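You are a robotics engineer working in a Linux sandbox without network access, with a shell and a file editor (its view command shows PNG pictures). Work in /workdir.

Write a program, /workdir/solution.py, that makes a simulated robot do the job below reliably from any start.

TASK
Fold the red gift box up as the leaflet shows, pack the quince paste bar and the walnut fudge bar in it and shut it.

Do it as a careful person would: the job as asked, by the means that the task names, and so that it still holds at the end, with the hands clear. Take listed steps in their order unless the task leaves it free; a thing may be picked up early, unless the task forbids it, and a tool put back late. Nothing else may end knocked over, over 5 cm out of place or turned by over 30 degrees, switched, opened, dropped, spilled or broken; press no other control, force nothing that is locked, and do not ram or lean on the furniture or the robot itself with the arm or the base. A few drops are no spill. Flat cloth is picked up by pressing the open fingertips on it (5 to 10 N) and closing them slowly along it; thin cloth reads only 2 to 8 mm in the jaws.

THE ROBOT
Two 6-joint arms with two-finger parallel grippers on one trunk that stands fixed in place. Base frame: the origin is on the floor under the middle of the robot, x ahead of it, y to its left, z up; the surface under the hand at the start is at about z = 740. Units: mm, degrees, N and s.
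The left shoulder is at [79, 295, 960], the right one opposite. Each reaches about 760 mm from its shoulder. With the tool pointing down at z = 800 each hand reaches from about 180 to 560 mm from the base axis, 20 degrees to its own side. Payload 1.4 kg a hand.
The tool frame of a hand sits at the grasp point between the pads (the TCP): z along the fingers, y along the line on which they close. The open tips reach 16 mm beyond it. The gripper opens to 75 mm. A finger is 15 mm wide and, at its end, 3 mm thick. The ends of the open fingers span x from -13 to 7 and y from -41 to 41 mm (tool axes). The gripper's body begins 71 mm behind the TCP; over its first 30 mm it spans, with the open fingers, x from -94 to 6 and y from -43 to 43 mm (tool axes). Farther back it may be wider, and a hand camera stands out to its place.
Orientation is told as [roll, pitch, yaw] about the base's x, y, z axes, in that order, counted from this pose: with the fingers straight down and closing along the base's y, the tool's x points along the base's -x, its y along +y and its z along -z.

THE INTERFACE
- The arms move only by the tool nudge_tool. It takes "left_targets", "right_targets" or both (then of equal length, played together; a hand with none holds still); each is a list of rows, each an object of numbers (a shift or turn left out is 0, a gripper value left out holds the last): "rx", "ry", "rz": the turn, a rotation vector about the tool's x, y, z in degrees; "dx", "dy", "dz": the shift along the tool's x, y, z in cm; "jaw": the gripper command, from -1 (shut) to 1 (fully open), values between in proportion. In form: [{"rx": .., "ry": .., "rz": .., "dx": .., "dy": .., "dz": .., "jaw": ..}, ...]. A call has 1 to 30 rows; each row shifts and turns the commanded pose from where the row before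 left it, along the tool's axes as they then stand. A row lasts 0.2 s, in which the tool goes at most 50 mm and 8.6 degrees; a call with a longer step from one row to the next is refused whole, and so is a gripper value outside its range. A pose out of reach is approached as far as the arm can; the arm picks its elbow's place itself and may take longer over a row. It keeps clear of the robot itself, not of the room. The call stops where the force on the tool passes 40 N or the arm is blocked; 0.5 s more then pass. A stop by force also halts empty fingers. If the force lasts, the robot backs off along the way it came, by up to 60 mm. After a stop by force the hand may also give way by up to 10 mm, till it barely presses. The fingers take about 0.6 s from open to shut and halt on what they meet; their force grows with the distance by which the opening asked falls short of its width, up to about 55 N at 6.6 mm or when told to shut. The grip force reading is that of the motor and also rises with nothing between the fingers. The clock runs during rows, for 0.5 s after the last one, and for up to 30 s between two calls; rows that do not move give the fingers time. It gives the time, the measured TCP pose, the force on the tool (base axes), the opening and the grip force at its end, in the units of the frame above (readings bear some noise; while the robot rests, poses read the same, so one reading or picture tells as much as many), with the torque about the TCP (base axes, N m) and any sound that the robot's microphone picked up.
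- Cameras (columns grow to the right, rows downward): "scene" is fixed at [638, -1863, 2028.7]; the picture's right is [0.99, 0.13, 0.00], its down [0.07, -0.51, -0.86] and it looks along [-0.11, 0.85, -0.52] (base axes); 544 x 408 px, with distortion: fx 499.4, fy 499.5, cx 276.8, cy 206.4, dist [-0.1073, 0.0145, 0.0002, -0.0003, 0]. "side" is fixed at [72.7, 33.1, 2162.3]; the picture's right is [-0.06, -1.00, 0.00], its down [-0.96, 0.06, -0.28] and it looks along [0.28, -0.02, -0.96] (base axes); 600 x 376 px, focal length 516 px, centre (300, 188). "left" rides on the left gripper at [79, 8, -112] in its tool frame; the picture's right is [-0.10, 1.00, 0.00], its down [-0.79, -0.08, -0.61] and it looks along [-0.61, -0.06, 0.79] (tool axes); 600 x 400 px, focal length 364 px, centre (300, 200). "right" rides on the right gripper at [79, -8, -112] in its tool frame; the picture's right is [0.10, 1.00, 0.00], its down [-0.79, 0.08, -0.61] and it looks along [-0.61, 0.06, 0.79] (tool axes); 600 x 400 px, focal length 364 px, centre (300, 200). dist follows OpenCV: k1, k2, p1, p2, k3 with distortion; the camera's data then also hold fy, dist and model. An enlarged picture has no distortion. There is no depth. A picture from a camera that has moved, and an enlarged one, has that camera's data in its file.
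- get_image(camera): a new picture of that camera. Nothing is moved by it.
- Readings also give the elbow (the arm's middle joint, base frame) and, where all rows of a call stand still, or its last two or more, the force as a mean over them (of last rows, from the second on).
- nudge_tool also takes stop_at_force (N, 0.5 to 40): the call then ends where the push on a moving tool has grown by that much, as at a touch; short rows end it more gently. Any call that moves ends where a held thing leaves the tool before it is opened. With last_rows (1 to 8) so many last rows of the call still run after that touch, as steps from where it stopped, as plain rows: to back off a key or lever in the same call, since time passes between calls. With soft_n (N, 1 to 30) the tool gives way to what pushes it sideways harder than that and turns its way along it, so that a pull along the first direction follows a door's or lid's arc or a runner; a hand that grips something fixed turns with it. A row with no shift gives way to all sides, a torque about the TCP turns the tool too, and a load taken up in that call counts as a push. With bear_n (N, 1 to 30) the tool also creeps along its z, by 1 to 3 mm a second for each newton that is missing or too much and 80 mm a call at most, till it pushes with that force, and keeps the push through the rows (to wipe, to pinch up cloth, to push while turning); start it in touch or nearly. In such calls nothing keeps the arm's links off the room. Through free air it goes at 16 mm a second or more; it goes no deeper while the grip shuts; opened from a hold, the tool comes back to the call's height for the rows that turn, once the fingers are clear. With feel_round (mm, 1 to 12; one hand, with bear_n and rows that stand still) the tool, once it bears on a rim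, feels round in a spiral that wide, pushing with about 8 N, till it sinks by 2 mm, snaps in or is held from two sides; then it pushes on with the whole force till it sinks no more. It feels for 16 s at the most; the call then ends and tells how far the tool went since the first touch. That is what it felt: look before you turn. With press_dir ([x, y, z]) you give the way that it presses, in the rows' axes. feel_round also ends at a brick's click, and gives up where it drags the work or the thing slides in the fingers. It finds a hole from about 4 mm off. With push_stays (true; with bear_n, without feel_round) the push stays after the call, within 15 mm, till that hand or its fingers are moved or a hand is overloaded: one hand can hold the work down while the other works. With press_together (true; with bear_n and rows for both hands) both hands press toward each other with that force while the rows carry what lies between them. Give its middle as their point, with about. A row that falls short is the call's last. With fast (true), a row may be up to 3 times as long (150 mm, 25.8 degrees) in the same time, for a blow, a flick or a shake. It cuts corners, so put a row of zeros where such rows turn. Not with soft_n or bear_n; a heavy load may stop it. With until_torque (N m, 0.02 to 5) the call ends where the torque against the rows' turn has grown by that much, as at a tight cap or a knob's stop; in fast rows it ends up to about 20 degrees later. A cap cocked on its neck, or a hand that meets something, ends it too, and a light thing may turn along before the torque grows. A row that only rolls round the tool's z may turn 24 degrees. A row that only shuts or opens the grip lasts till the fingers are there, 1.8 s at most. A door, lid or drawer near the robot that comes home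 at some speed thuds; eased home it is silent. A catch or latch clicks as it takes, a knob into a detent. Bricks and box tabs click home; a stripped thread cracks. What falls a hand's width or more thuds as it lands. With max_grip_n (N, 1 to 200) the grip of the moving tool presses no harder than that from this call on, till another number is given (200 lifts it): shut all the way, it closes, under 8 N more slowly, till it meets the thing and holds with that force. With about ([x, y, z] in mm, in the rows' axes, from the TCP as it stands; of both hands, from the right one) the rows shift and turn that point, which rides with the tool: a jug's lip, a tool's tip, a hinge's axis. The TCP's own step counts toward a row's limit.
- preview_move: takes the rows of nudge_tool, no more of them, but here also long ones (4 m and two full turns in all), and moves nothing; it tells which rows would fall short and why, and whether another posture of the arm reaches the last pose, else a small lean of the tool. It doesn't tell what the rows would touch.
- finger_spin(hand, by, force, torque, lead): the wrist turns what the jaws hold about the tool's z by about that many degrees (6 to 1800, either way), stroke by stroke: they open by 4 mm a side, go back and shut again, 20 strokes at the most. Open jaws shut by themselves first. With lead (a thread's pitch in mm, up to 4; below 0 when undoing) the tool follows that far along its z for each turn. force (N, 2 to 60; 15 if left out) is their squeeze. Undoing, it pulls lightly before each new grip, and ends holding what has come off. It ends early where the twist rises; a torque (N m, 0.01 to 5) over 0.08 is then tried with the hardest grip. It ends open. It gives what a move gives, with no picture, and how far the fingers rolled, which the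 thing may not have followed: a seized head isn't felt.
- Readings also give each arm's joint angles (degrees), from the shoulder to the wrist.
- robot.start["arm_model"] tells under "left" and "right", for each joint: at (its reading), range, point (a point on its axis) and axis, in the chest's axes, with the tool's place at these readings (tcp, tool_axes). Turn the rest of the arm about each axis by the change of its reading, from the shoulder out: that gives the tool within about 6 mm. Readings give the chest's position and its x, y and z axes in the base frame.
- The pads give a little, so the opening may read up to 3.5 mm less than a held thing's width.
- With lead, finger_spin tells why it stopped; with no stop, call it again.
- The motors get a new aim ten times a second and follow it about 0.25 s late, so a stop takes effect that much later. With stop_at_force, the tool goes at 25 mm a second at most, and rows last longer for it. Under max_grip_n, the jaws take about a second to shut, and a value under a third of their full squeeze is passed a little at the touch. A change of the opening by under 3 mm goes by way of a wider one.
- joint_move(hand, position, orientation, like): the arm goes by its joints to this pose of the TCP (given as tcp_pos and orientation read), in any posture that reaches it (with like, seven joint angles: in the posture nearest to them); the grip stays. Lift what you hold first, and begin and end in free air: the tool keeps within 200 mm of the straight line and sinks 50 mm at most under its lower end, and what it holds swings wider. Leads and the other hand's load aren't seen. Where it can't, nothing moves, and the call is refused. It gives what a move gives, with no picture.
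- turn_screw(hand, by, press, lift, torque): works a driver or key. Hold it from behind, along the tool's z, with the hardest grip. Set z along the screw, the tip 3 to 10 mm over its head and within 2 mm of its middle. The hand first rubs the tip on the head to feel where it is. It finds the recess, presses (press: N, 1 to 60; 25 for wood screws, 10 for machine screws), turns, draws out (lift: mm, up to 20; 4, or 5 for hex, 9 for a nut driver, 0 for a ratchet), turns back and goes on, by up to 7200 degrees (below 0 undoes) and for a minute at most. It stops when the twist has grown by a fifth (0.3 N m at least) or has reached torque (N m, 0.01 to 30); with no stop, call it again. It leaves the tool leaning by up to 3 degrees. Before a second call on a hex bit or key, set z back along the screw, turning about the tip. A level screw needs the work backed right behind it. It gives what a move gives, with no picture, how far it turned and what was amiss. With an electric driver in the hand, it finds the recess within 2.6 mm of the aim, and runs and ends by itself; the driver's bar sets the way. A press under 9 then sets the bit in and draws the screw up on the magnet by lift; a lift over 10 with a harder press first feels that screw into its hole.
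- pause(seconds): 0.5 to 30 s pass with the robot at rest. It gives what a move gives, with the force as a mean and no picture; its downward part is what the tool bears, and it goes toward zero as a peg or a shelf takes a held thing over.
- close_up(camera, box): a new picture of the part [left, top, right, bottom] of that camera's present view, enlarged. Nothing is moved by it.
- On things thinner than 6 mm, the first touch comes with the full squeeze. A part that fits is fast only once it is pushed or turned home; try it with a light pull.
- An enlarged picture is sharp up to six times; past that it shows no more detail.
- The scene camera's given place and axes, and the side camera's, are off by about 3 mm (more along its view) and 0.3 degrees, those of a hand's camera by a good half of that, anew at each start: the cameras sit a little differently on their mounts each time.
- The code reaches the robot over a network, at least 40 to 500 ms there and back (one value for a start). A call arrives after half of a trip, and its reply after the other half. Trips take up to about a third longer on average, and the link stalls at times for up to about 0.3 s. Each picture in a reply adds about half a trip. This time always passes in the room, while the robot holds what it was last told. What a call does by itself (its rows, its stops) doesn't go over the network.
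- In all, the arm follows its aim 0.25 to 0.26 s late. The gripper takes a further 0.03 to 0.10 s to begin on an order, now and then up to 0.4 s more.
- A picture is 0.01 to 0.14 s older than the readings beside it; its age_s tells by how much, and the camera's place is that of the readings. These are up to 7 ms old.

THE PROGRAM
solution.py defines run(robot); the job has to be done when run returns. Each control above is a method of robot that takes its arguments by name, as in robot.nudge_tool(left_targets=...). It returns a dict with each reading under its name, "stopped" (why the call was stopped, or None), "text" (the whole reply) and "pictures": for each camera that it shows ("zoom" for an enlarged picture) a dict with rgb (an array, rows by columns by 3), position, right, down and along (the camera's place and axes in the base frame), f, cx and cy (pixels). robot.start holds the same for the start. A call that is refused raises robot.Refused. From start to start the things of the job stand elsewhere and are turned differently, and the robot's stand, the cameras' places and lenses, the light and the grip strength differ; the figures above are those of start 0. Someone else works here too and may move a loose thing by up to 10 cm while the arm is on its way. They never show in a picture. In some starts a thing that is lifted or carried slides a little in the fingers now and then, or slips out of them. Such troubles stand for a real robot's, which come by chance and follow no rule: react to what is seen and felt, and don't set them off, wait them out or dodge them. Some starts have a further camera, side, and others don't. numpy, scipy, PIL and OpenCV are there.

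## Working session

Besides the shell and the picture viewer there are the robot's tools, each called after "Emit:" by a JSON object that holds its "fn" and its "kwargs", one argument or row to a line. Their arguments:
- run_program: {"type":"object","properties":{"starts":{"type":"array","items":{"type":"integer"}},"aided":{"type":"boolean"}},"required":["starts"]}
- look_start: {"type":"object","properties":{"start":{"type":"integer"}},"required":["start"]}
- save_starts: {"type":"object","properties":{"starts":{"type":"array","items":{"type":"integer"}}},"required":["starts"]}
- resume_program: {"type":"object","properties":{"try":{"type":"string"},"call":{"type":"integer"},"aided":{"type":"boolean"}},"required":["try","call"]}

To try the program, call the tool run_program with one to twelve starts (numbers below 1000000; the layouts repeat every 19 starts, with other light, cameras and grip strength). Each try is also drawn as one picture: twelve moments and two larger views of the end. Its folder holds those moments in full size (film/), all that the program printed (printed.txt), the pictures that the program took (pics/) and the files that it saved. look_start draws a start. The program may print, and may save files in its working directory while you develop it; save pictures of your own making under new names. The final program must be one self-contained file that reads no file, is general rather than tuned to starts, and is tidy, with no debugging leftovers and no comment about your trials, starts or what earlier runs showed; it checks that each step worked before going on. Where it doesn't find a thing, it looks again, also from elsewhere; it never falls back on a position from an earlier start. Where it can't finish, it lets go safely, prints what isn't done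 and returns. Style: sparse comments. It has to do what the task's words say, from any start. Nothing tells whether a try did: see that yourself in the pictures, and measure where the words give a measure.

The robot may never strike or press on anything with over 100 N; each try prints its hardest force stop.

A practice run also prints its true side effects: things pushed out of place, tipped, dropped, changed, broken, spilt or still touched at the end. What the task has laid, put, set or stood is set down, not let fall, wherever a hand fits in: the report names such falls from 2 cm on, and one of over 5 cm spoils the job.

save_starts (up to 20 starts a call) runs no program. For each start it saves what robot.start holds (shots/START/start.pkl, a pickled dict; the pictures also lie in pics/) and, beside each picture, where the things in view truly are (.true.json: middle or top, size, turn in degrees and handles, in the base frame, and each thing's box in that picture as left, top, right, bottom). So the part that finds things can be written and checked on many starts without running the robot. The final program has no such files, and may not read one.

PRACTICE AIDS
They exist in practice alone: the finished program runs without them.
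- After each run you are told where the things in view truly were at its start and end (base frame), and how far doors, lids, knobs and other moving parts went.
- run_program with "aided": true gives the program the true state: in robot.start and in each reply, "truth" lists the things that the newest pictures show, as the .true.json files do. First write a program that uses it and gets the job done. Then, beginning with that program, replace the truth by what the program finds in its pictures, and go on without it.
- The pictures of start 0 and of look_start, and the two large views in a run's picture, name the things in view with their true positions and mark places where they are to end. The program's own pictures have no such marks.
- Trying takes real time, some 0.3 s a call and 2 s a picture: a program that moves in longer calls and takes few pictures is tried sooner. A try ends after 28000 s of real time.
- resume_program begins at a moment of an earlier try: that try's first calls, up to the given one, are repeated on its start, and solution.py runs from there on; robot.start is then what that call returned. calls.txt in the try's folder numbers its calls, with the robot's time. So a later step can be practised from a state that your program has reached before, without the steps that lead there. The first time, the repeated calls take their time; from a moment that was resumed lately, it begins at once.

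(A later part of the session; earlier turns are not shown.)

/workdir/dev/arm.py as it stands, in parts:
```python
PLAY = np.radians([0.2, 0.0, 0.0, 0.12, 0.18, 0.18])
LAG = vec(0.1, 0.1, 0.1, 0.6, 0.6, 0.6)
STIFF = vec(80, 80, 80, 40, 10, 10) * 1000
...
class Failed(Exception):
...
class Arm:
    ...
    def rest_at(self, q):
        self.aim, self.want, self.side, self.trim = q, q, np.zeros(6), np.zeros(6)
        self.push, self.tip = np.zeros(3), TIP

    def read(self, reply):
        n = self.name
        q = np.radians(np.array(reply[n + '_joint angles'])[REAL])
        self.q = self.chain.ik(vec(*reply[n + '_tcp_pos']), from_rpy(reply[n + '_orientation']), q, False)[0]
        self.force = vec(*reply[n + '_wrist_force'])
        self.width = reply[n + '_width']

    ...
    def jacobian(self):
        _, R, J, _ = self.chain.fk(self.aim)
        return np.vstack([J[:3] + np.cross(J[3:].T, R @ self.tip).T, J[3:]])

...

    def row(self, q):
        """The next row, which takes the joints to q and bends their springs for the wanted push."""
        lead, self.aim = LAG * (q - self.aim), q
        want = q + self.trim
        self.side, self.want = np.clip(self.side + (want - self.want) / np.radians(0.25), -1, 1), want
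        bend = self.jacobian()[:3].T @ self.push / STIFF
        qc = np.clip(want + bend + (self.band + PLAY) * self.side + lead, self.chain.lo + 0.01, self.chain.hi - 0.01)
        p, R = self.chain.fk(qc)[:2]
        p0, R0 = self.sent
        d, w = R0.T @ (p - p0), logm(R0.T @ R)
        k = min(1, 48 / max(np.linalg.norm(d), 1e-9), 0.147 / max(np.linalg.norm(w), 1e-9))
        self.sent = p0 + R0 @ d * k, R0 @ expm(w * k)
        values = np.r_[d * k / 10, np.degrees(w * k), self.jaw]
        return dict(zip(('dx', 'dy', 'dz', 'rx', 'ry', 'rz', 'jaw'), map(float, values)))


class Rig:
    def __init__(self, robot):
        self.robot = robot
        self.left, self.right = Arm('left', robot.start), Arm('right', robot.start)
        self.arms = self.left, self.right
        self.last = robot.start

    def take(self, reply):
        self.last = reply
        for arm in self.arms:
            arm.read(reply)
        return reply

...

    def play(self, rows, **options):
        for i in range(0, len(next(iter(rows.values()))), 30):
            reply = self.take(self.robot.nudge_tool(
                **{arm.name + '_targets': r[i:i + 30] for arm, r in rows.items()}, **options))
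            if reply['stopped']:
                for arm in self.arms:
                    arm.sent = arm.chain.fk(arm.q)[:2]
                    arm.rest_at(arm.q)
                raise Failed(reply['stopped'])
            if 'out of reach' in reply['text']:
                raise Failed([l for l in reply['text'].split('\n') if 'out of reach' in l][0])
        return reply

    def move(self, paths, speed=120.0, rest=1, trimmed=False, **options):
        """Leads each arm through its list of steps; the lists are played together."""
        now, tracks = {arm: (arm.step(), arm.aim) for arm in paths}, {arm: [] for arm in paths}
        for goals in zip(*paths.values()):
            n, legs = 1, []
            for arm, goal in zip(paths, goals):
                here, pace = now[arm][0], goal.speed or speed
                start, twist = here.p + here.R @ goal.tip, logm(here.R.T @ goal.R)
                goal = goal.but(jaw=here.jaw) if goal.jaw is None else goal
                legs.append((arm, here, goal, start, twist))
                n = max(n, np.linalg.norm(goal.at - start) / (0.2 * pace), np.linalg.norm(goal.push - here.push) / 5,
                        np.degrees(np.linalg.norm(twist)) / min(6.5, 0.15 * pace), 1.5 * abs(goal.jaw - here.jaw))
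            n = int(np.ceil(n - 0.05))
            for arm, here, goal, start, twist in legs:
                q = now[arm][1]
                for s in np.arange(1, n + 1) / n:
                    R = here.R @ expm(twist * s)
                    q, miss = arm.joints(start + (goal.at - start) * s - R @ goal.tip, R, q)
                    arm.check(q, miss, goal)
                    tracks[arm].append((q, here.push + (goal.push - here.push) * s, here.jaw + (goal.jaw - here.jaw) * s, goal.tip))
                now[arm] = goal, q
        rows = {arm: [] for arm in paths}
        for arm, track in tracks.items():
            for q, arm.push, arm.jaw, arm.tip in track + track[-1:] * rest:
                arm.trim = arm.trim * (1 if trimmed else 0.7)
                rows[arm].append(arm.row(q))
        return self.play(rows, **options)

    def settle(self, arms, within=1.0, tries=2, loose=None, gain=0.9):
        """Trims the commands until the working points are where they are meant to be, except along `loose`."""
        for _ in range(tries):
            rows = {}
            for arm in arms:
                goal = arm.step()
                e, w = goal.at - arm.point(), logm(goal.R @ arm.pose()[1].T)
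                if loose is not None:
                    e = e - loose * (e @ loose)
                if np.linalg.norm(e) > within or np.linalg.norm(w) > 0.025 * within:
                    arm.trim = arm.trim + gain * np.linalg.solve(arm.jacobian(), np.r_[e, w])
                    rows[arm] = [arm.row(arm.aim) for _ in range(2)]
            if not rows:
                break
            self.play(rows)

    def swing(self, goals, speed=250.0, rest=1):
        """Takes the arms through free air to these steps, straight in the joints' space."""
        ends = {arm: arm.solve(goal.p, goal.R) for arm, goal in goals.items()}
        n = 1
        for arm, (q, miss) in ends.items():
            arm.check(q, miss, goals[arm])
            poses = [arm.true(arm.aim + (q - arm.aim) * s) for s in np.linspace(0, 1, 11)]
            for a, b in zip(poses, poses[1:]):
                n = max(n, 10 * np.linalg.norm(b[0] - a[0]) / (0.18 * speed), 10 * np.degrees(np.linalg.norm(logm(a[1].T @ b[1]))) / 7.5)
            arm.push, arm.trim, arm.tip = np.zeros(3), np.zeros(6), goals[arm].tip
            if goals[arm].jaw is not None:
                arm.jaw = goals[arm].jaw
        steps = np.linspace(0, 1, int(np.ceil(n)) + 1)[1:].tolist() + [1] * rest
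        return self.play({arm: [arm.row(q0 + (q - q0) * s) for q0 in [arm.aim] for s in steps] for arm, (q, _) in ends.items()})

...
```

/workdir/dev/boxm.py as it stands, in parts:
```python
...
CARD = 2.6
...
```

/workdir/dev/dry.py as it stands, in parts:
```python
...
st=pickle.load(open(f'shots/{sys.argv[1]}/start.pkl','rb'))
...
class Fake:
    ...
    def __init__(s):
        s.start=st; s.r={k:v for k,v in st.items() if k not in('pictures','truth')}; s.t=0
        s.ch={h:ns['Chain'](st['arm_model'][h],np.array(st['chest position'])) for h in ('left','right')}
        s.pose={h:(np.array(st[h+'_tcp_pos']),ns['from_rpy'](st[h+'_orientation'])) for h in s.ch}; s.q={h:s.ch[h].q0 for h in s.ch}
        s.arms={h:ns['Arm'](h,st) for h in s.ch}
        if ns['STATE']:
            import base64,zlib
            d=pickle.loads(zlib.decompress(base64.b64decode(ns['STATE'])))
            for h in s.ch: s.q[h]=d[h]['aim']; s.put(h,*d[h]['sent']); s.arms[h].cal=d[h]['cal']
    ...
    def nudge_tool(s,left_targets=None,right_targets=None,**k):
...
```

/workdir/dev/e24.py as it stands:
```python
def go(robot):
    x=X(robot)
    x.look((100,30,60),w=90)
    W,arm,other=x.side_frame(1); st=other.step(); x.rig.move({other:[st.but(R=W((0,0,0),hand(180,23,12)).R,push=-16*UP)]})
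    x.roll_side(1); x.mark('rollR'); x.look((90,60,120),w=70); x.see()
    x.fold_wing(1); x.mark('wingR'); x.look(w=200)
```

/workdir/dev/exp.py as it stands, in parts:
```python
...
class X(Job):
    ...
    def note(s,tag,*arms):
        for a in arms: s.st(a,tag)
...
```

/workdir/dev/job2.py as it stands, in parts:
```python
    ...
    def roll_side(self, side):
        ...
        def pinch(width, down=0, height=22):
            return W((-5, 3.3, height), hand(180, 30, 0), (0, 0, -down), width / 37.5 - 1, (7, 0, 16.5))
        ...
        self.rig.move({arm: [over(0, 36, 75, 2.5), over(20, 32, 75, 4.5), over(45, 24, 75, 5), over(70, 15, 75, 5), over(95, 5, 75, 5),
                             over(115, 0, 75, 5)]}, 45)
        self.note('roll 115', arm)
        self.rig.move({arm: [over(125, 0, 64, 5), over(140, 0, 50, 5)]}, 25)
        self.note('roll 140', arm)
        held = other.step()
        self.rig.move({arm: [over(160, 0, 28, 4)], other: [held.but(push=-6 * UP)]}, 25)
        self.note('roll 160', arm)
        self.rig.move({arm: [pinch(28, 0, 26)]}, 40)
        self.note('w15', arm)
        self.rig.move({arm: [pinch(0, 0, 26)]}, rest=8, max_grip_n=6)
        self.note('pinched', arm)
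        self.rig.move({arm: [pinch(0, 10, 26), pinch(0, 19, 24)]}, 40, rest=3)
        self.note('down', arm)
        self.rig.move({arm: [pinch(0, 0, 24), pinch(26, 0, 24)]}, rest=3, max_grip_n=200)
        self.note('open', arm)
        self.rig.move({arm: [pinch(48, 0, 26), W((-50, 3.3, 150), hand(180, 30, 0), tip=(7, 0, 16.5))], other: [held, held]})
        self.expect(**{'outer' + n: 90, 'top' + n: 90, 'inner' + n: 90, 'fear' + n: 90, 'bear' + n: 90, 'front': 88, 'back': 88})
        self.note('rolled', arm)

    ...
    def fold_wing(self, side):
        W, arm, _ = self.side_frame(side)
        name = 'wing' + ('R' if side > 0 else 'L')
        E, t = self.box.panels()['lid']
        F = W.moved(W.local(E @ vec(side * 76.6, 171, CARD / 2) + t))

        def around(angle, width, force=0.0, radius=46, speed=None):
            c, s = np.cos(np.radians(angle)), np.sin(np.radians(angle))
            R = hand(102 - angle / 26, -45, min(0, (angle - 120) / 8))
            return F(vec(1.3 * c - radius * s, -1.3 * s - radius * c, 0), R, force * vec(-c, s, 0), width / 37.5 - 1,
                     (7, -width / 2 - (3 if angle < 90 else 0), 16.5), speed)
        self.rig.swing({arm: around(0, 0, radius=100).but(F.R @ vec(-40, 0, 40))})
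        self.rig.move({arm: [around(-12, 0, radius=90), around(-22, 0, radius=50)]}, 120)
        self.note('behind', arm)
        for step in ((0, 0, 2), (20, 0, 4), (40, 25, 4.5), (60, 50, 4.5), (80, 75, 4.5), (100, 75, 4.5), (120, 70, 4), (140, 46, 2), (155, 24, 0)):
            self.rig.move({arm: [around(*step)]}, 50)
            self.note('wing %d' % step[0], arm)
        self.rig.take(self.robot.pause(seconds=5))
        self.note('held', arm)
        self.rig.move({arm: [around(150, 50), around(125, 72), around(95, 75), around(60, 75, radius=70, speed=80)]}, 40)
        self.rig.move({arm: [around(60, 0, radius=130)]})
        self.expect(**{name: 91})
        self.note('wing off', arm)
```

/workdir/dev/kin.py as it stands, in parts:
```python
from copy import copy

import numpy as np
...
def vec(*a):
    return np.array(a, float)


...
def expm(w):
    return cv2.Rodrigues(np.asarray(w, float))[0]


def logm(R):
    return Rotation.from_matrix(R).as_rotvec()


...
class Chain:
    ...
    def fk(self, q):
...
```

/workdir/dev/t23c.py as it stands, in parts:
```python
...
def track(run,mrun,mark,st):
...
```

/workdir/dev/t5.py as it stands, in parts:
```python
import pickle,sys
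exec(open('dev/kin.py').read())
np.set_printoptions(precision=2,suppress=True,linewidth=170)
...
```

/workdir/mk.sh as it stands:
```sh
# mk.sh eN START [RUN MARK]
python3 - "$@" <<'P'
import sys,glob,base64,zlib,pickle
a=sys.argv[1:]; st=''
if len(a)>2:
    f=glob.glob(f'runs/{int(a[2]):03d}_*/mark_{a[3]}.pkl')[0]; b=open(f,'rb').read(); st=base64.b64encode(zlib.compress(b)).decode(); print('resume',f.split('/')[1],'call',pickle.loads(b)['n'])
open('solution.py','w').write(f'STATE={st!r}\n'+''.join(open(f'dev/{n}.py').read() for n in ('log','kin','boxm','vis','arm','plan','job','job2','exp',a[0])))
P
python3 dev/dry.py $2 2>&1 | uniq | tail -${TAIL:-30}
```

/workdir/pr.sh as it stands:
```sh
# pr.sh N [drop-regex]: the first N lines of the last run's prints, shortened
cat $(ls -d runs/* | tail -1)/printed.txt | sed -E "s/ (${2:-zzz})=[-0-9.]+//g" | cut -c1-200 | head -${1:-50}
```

```bash
cd /workdir; cp dev/arm.py dev/arm_v2.py; python3 - <<'P'
s=open('dev/arm.py').read()
a=s.index("    def row(self, q):"); b=s.index("class Rig:")
s=s[:a]+'''    def command(self, q):
        """The next command, which takes the joints to q and bends their springs for the wanted push."""
        lead, self.aim = LAG * (q - self.aim), q
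        want = q + self.trim
        self.side, self.want = np.clip(self.side + (want - self.want) / np.radians(0.25), -1, 1), want
        bend = self.jacobian()[:3].T @ self.push / STIFF
        qc = np.clip(want + bend + (self.band + PLAY) * self.side + lead, self.chain.lo + 0.01, self.chain.hi - 0.01)
        return *self.chain.fk(qc)[:2], self.jaw

    def row(self, p, R, jaw):
        p0, R0 = self.sent
        d, w = R0.T @ (p - p0), logm(R0.T @ R)
        k = min(1, 48 / max(np.linalg.norm(d), 1e-9), 0.147 / max(np.linalg.norm(w), 1e-9))
        self.sent = p0 + R0 @ d * k, R0 @ expm(w * k)
        values = np.r_[d * k / 10, np.degrees(w * k), jaw]
        return dict(zip(('dx', 'dy', 'dz', 'rx', 'ry', 'rz', 'jaw'), map(float, values)))


'''+s[b:]
a=s.index("    def play(self"); b=s.index("    def move(self")
s=s[:a]+'''    def play(self, commands, **options):
        """Sends the commands. Card that gives way in the jaws stops a call, which is then taken up again."""
        self.heard = ''
        while count := min(30, len(next(iter(commands.values())))):
            rows = {arm.name + '_targets': [arm.row(*c) for c in track[:count]] for arm, track in commands.items()}
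            reply = self.take(self.robot.nudge_tool(**rows, **options))
            self.heard += ' '.join(re.findall('heard:.*', reply['text']))
            why = reply['stopped'] or ''
            if 'left the tool' in why:
                done = int(re.search(r'row (\\d+)', why)[1])
                left = len(next(iter(commands.values()))) - done
                commands = {arm: (commands[arm][done - 1:] if arm in commands else [(*arm.sent, arm.jaw)] * (left + 1))
                            for arm in self.arms}
                commands = {arm: track[:1] + track for arm, track in commands.items()}
                for arm in self.arms:
                    arm.sent = arm.chain.fk(arm.q)[:2]
            elif why or 'out of reach' in reply['text']:
                self.stand(bool(why))
                raise Failed(why or re.search('.*out of reach.*', reply['text'])[0])
            else:
                commands = {arm: track[count:] for arm, track in commands.items()}

    def stand(self, stopped):
        for arm in self.arms:
            arm.sent = arm.chain.fk(arm.q)[:2]
            arm.rest_at(arm.q)

'''+s[b:]
s=s.replace("""                    tracks[arm].append((q, here.push + (goal.push - here.push) * s, here.jaw + (goal.jaw - here.jaw) * s, goal.tip))""",
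"""                    jaw = here.jaw + (goal.jaw - here.jaw) * (s - 1 / n)
                    tracks[arm].append((q, here.push + (goal.push - here.push) * s, jaw, goal.tip))""")
s=s.replace("""            for q, arm.push, arm.jaw, arm.tip in track + track[-1:] * rest:
                arm.trim = arm.trim * (1 if trimmed else 0.7)
                rows[arm].append(arm.row(q))
        return self.play(rows, **options)""","""            last, q = now[arm]
            for q, arm.push, arm.jaw, arm.tip in track + [(q, last.push, last.jaw, last.tip)] * rest:
                arm.trim = arm.trim * (1 if trimmed else 0.7)
                rows[arm].append(arm.command(q))
        self.play(rows, **options)""")
s=s.replace("[arm.row(arm.aim) for _ in range(2)]","[arm.command(arm.aim) for _ in range(2)]").replace("return self.play({arm: [arm.row(q0","self.play({arm: [arm.command(q0")
open('dev/arm.py','w').write(s)
s=open('dev/kin.py').read()
s=s.replace("from copy import copy\n","import re\nfrom copy import copy\n",1)
open('dev/kin.py','w').write(s)
s=open('dev/job2.py').read()
a=s.index("        self.rig.move({arm: [pinch(28, 0, 26)]}, 40)"); b=s.index("        self.note('down', arm)")
s=s[:a]+"""        self.rig.move({arm: [pinch(28, 0, 26), pinch(0, 0, 26)]}, 40, rest=4, max_grip_n=30)
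        self.note('home', arm)
        self.rig.move({arm: [pinch(14, 0, 28)]}, rest=2)
        self.note('w14', arm)
        self.rig.move({arm: [pinch(0, 0, 28)]}, rest=7, max_grip_n=5)
        self.note('pinched', arm)
        self.rig.move({arm: [pinch(0, 10, 26), pinch(0, 19, 24)]}, 40, rest=3)
"""+s[b:]
s=s.replace("self.rig.move({arm: [pinch(0, 0, 24), pinch(26, 0, 24)]}, rest=3, max_grip_n=200)","self.rig.move({arm: [pinch(0, 0, 24), pinch(26, 0, 24)]}, rest=3)")
s=s.replace("other: [held, held]})","other: [held, held]}, max_grip_n=200)")
s=s.replace("vec(side * 76.6, 171, CARD / 2)","vec(side * 76.6, 186, CARD / 2)").replace("force=0.0, radius=46, speed=None","force=0.0, radius=43, speed=None")
s=s.replace("((0, 0, 2), (20, 0, 4), (40, 25, 4.5), (60, 50, 4.5), (80, 75, 4.5), (100, 75, 4.5), (120, 70, 4), (140, 46, 2), (155, 24, 0))","((-8, 40, 1), (8, 75, 2.5), (30, 75, 3.5), (55, 75, 3.5), (80, 75, 3.5), (100, 75, 3.5), (120, 66, 3.5), (140, 44, 2), (155, 22, 0))")
open('dev/job2.py','w').write(s)
s=open('dev/dry.py').read()
s=s.replace("s.r={k:v for k,v in st.items() if k not in('pictures','truth')}","s.r={k:v for k,v in st.items() if k not in('pictures','truth')}; s.r['text']='heard: click, click'")
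open('dev/dry.py','w').write(s)
P
sed -i "s/x.look((90,60,120),w=70); x.see()/x.look((90,40,90),w=110); x.see()/" dev/e24.py
HIT=1 sh mk.sh e24 17 60 outerR
```

```text
resume 060_start17 call 143
call 150 touch r/fearR/fing@0 r/bearR/fing@2
call 151 touch r/fearR/fing@1
call 152 touch r/fearR/fing@0
call 154 touch r/front/body@0 r/fearR/body@0 r/outerR/fing@0 r/innerR/body@0 r/fearR/fing@1 r/bearR/fing@3
call 155 touch r/fearR/fing@0
call 167 touch r/lid/fing@1 r/tuck/fing@1 r/wingR/fing@1
call 169 touch r/wingR/fing@0
sim time 52.300000000000075
```

Emit:
{"fn": "resume_program", "kwargs": {
  "try": "060_start17",
  "call": 143,
  "aided": true
}}

```text
start 17: the program ran to its end; ended at 439 s after 28 calls; force stops 0; side effects: gift box is still touched; picture: runs/063_start17/film.png
truly, at the start (base frame, mm): red gift box middle [458.0, -45.0, 741.0], turned -49.0 degrees; quince paste bar middle [435.0, 341.0, 749.0], turned -130.0 degrees; red gift box inside top [461.0, -43.0, 743.0], turned -49.0 degrees; walnut fudge bar middle [392.0, -300.0, 749.0], turned -36.0 degrees; red gift box left inner wall middle [333.0, 101.0, 741.0], turned to 0.0 degrees (shut 90.0, open 0.0); red gift box left wall top middle [356.0, 74.0, 741.0], turned to 0.0 degrees (shut 90.0, open 0.0); red gift box left front ear middle [322.0, -18.0, 741.0], turned to -0.0 degrees (shut 90.0, open 0.0); red gift box left outer wall middle [379.0, 47.0, 741.0], turned to -0.0 degrees (shut 90.0, open 0.0); red gift box left back ear middle [452.0, 93.0, 741.0], turned to 0.0 degrees (shut 90.0, open 0.0); red gift box front wall middle [392.0, -101.0, 741.0], turned to 0.0 degrees (shut 90.0, open 0.0); red gift box left lid wing middle [522.0, 143.0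, 741.0], turned to 0.0 degrees (shut 90.0, open 0.0); red gift box back wall middle [524.0, 11.0, 741.0], turned to -0.0 degrees (shut 90.0, open 0.0); red gift box right front ear middle [464.0, -183.0, 741.0], turned to -0.0 degrees (shut 90.0, open 0.0); red gift box lid middle [588.0, 66.0, 741.0], turned to -0.0 degrees (shut 90.0, open 0.0); red gift box right outer wall middle [536.0, -137.0, 741.0], turned to -0.0 degrees (shut 90.0, open 0.0)
truly, at the end (base frame, mm): red gift box middle [429.0, -4.0, 741.0], turned -91.0 degrees; quince paste bar middle [435.0, 341.0, 749.0], turned -130.0 degrees; red gift box inside top [433.0, -4.0, 743.0], turned -91.0 degrees; walnut fudge bar middle [391.0, -300.0, 749.0], turned -35.0 degrees; red gift box left inner wall middle [431.0, 78.0, 776.0], turned to 100.3 degrees (shut 90.0, open 0.0); red gift box left outer wall middle [431.0, 85.0, 774.0], turned to 89.6 degrees (shut 90.0, open 0.0); red gift box left front ear middle [398.0, 82.0, 775.0], turned to 89.4 degrees (shut 90.0, open 0.0); red gift box front wall middle [372.0, -3.0, 774.0], turned to 84.6 degrees (shut 90.0, open 0.0); red gift box left wall top middle [431.0, 81.0, 807.0], turned to 79.0 degrees (shut 90.0, open 0.0); red gift box back wall middle [487.0, -5.0, 774.0], turned to 83.5 degrees (shut 90.0, open 0.0); red gift box right wall top middle [427.0, -89.0, 808.0], turned to 73.1 degrees (shut 90.0, open 0.0); red gift box right lid wing middle [478.0, -81.0, 863.0], turned to 91.5 degrees (shut 90.0, open 0.0); red gift box right inner wall middle [427.0, -85.0, 776.0], turned to 106.0 degrees (shut 90.0, open 0.0); red gift box right front ear middle [394.0, -88.0, 775.0], turned to 89.5 degrees (shut 90.0, open 0.0); red gift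 box right outer wall middle [427.0, -92.0, 774.0], turned to 89.8 degrees (shut 90.0, open 0.0); red gift box right back ear middle [461.0, -90.0, 775.0], turned to 89.5 degrees (shut 90.0, open 0.0)
truly, parts that move: red gift box left inner wall turns from 90 (shut) to 0 (open) degrees: 0 at the start, 0 to 100.3 on the way, 100.3 at the end; red gift box left wall top turns from 90 (shut) to 0 (open) degrees: 0 at the start, 0 to 79.1 on the way, 79 at the end; red gift box left front ear turns from 90 (shut) to 0 (open) degrees: -0 at the start, -0 to 89.4 on the way, 89.4 at the end; red gift box left outer wall turns from 90 (shut) to 0 (open) degrees: -0 at the start, -0 to 89.6 on the way, 89.6 at the end; red gift box left back ear turns from 90 (shut) to 0 (open) degrees: 0 at the start, 0 to 0 on the way, 0 at the end; red gift box front wall turns from 90 (shut) to 0 (open) degrees: 0 at the start, 0 to 84.6 on the way, 84.6 at the end; red gift box left lid wing turns from 90 (shut) to 0 (open) degrees: 0 at the start, 0 to 1.3 on the way, 1.2 at the end; red gift box back wall turns from 90 (shut) to 0 (open) degrees: -0 at the start, -0 to 85.4 on the way, 83.5 at the end
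90 box 429,-4,741 -91 0
wing -8 r 159 tip (118 82 132) err (1 2 -1) rot (0 0 0) F (0 -5 0) w40.0 g0 | innerL=100 topL=79 outerL=90 front=85 back=83 fearR=90 lid=-6 outerR=90 topR=72 innerR=107 wingR=1.8 bearR=90 box 429,-4,741 -91 0
wing 8 r 160 tip (119 68 130) err (0 4 1) rot (1 0 0) F (1 -6 1) w74.8 g0 | innerL=100 topL=79 outerL=90 front=85 back=84 fearR=90 lid=-2.3 outerR=90 topR=72 innerR=107 wingR=8 bearR=90 box 429,-4,741 -91 0
wing 30 r 161 tip (113 55 121) err (1 1 10) rot (0 0 0) F (3 6 -1) w74.7 g0 | innerL=100 topL=79 outerL=90 front=85 back=85 fearR=90 lid=-1.6 outerR=90 topR=73 innerR=106 wingR=17 bearR=90 box 429,-4,741 -91 0
wing 55 r 162 tip (100 41 123) err (3 2 8) rot (0 0 0) F (2 5 -1) w74.7 g0 | innerL=100 topL=79 outerL=90 front=85 back=85 fearR=90 lid=-1.8 outerR=90 topR=73 innerR=106 wingR=48 bearR=90 box 429,-4,741 -91 0
wing 80 r 163 tip (82 34 124) err (3 1 7) rot (1 0 0) F (3 6 -2) w74.8 g0 | innerL=100 topL=79 outerL=90 front=85 back=85 lid=-4 outerR=90 tuck=-1.0 topR=73 innerR=106 wingR=81 bearR=90 box 429,-4,741 -91 0
wing 100 r 164 tip (66 31 124) err (4 3 7) rot (1 0 0) F (1 0 -1) w74.8 g0 | innerL=100 topL=79 outerL=90 front=85 back=85 lid=-7 outerR=90 tuck=-1.0 topR=73 innerR=106 wingR=106 bearR=90 box 429,-4,741 -91 0
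wing 120 r 165 tip (53 39 136) err (4 0 -5) rot (0 0 0) F (2 -6 1) w65.9 g0 | innerL=100 topL=79 outerL=90 front=85 back=85 lid=-10 outerR=90 tuck=-1.0 topR=73 innerR=106 wingR=124 bearR=90 box 429,-4,741 -91 0
wing 140 r 166 tip (45 48 128) err (0 0 3) rot (1 0 1) F (2 4 -1) w44.2 g0 | innerL=100 topL=79 outerL=90 front=85 back=85 lid=-10 outerR=90 tuck=-1.0 topR=73 innerR=106 wingR=140 bearR=90 box 429,-4,741 -91 0
wing 155 r 167 tip (40 57 126) err (-1 0 6) rot (1 0 0) F (2 5 0) w22.2 g0 | innerL=100 topL=79 outerL=90 front=85 back=84 lid=-7 outerR=90 tuck=-1.0 topR=73 innerR=106 wingR=156 bearR=90 box 429,-4,741 -91 0
held r 168 tip (40 57 125) err (-1 0 6) rot (1 0 0) F (2 6 0) w22.2 g0 | innerL=100 topL=79 outerL=90 front=85 back=84 lid=-7 outerR=90 tuck=-1.0 topR=73 innerR=106 wingR=156 bearR=90 box 429,-4,741 -91 0
wing off r 170 tip (141 -37 127) err (2 1 4) rot (0 0 -1) F (0 4 -1) w0.0 g38 | innerL=100 topL=79 outerL=90 front=85 back=84 fearR=90 lid=-8 outerR=90 topR=73 innerR=106 wingR=92 bearR=90 box 429,-4,741 -91 0
MARK wingR 170
   look innerL=100 topL=79 fearL=89 outerL=90 front=85 back=84 fearR=90 outerR=90 topR=73 innerR=106 wingR=92 bearR=90 box 429,-4,741 -91 0
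real time 89.2 calls 171
```

```bash
cd /workdir; sh pr.sh 16 'innerL|topL|fearL|outerL|bearL|wingL|fearR|bearR'
```

```text
   look front=85 back=83 lid=-6 outerR=40 topR=16 innerR=1.4 box 428,-3,741 -91 0
roll 0 r 146 tip (87 -10 113) err (7 5 0) rot (1 0 -1) F (1 0 -2) w0.0 g38 | front=85 back=83 lid=-6 outerR=82 topR=20 innerR=2.7 box 428,-3,741 -91 0
roll 115 r 147 tip (53 -10 38) err (-11 5 13) rot (1 2 0) F (1 -2 1) w74.8 g0 | front=85 back=83 lid=-6 outerR=87 topR=80 innerR=54 box 428,-3,741 -91 0
roll 140 r 148 tip (65 -3 25) err (-13 -2 10) rot (0 2 1) F (-1 0 3) w50.6 g0 | front=85 back=83 lid=-6 outerR=89 topR=89 innerR=65 box 428,-3,741 -91 0
roll 160 r 149 tip (72 -2 21) err (-7 -3 4) rot (-1 1 1) F (-2 0 3) w28.5 g1 | front=85 back=83 lid=-6 outerR=89 topR=89 innerR=76 box 428,-3,741 -91 0
home r 150 tip (84 -1 26) err (1 -4 0) rot (0 0 0) F (-1 2 2) w8.9 g24 | front=85 back=83 lid=-6 outerR=90 topR=70 innerR=110 box 428,-3,741 -91 0
w14 r 151 tip (85 -4 25) err (0 -2 3) rot (0 0 0) F (-2 1 -2) w13.3 g0 | front=85 back=83 lid=-6 outerR=90 topR=69 innerR=109 box 429,-3,741 -91 0
pinched r 152 tip (84 -5 25) err (0 0 3) rot (0 0 0) F (-2 3 0) w8.5 g27 | front=85 back=83 lid=-6 outerR=90 topR=71 innerR=109 box 428,-4,742 -91 0
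down r 153 tip (84 -9 17) err (0 4 7) rot (0 -1 -1) F (0 -3 25) w8.7 g27 | front=85 back=83 lid=-6 outerR=90 topR=72 innerR=108 box 428,-4,741 -91 0
open r 154 tip (87 -9 17) err (-3 3 7) rot (0 0 0) F (2 -3 1) w25.8 g0 | front=85 back=83 lid=-6 outerR=90 topR=72 innerR=107 box 429,-4,741 -91 0
rolled r 155 tip (87 -54 151) err (-3 3 -1) rot (0 1 0) F (-1 1 -1) w47.8 g0 | front=85 back=83 lid=-6 outerR=90 topR=72 innerR=107 box 429,-4,741 -91 0
MARK rollR 155
   look front=85 back=83 lid=-6 outerR=90 topR=72 innerR=107 box 429,-4,741 -91 0
behind r 158 tip (120 95 121) err (3 1 10) rot (0 0 0) F (0 5 -1) w0.1 g37 | front=85 back=83 lid=-6 outerR=90 topR=72 innerR=107 box 429,-4,741 -91 0
wing -8 r 159 tip (118 82 132) err (1 2 -1) rot (0 0 0) F (0 -5 0) w40.0 g0 | front=85 back=83 lid=-6 outerR=90 topR=72 innerR=107 wingR=1.8 box 429,-4,741 -91 0
wing 8 r 160 tip (119 68 130) err (0 4 1) rot (1 0 0) F (1 -6 1) w74.8 g0 | front=85 back=84 lid=-2.3 outerR=90 topR=72 innerR=107 wingR=8 box 429,-4,741 -91 0
```

```bash
cd /workdir; ls; wc -l dev/*.py; cat mk.sh pr.sh
```

```text
dev
look_truth.py
mk.sh
pics
pr.sh
runs
shots
solution.py
start0
   345 dev/arm.py
   222 dev/arm_old.py
   327 dev/arm_v2.py
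    66 dev/boxm.py
    51 dev/dry.py
    31 dev/e1.py
    19 dev/e10.py
    28 dev/e11.py
    19 dev/e12.py
    31 dev/e13.py
    20 dev/e14.py
    18 dev/e15.py
    19 dev/e15a.py
     2 dev/e16.py
     3 dev/e17.py
    25 dev/e18.py
     4 dev/e19.py
    56 dev/e2.py
     3 dev/e20.py
     3 dev/e21.py
     2 dev/e22.py
    15 dev/e23.py
     6 dev/e24.py
    25 dev/e3.py
    48 dev/e4.py
    22 dev/e5.py
    12 dev/e6.py
    28 dev/e7.py
    22 dev/e8.py
    34 dev/e9.py
    87 dev/exp.py
    65 dev/geo.py
   162 dev/job.py
   136 dev/job2.py
   159 dev/job_old1.py
    80 dev/kin.py
    13 dev/lib.py
    13 dev/log.py
    46 dev/plan.py
    20 dev/rect.py
    21 dev/sheet.py
    13 dev/t1.py
    23 dev/t10.py
    19 dev/t11.py
    19 dev/t12.py
     5 dev/t13.py
    11 dev/t14.py
    11 dev/t15.py
    20 dev/t16.py
     9 dev/t17.py
    19 dev/t18.py
    22 dev/t19.py
    24 dev/t2.py
     9 dev/t20.py
    21 dev/t21.py
    13 dev/t22.py
    20 dev/t23.py
    20 dev/t23b.py
    25 dev/t23c.py
    20 dev/t24.py
    10 dev/t25.py
    14 dev/t26.py
     5 dev/t27.py
    17 dev/t28.py
    12 dev/t3.py
    55 dev/t4.py
    31 dev/t5.py
    21 dev/t6.py
     9 dev/t7.py
    13 dev/t8.py
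    12 dev/t9.py
   149 dev/vis.py
  2979 total
# mk.sh eN START [RUN MARK]
python3 - "$@" <<'P'
import sys,glob,base64,zlib,pickle
a=sys.argv[1:]; st=''
if len(a)>2:
    f=glob.glob(f'runs/{int(a[2]):03d}_*/mark_{a[3]}.pkl')[0]; b=open(f,'rb').read(); st=base64.b64encode(zlib.compress(b)).decode(); print('resume',f.split('/')[1],'call',pickle.loads(b)['n'])
open('solution.py','w').write(f'STATE={st!r}\n'+''.join(open(f'dev/{n}.py').read() for n in ('log','kin','boxm','vis','arm','plan','job','job2','exp',a[0])))
P
python3 dev/dry.py $2 2>&1 | uniq | tail -${TAIL:-30}
# pr.sh N [drop-regex]: the first N lines of the last run's prints, shortened
cat $(ls -d runs/* | tail -1)/printed.txt | sed -E "s/ (${2:-zzz})=[-0-9.]+//g" | cut -c1-200 | head -${1:-50}
```

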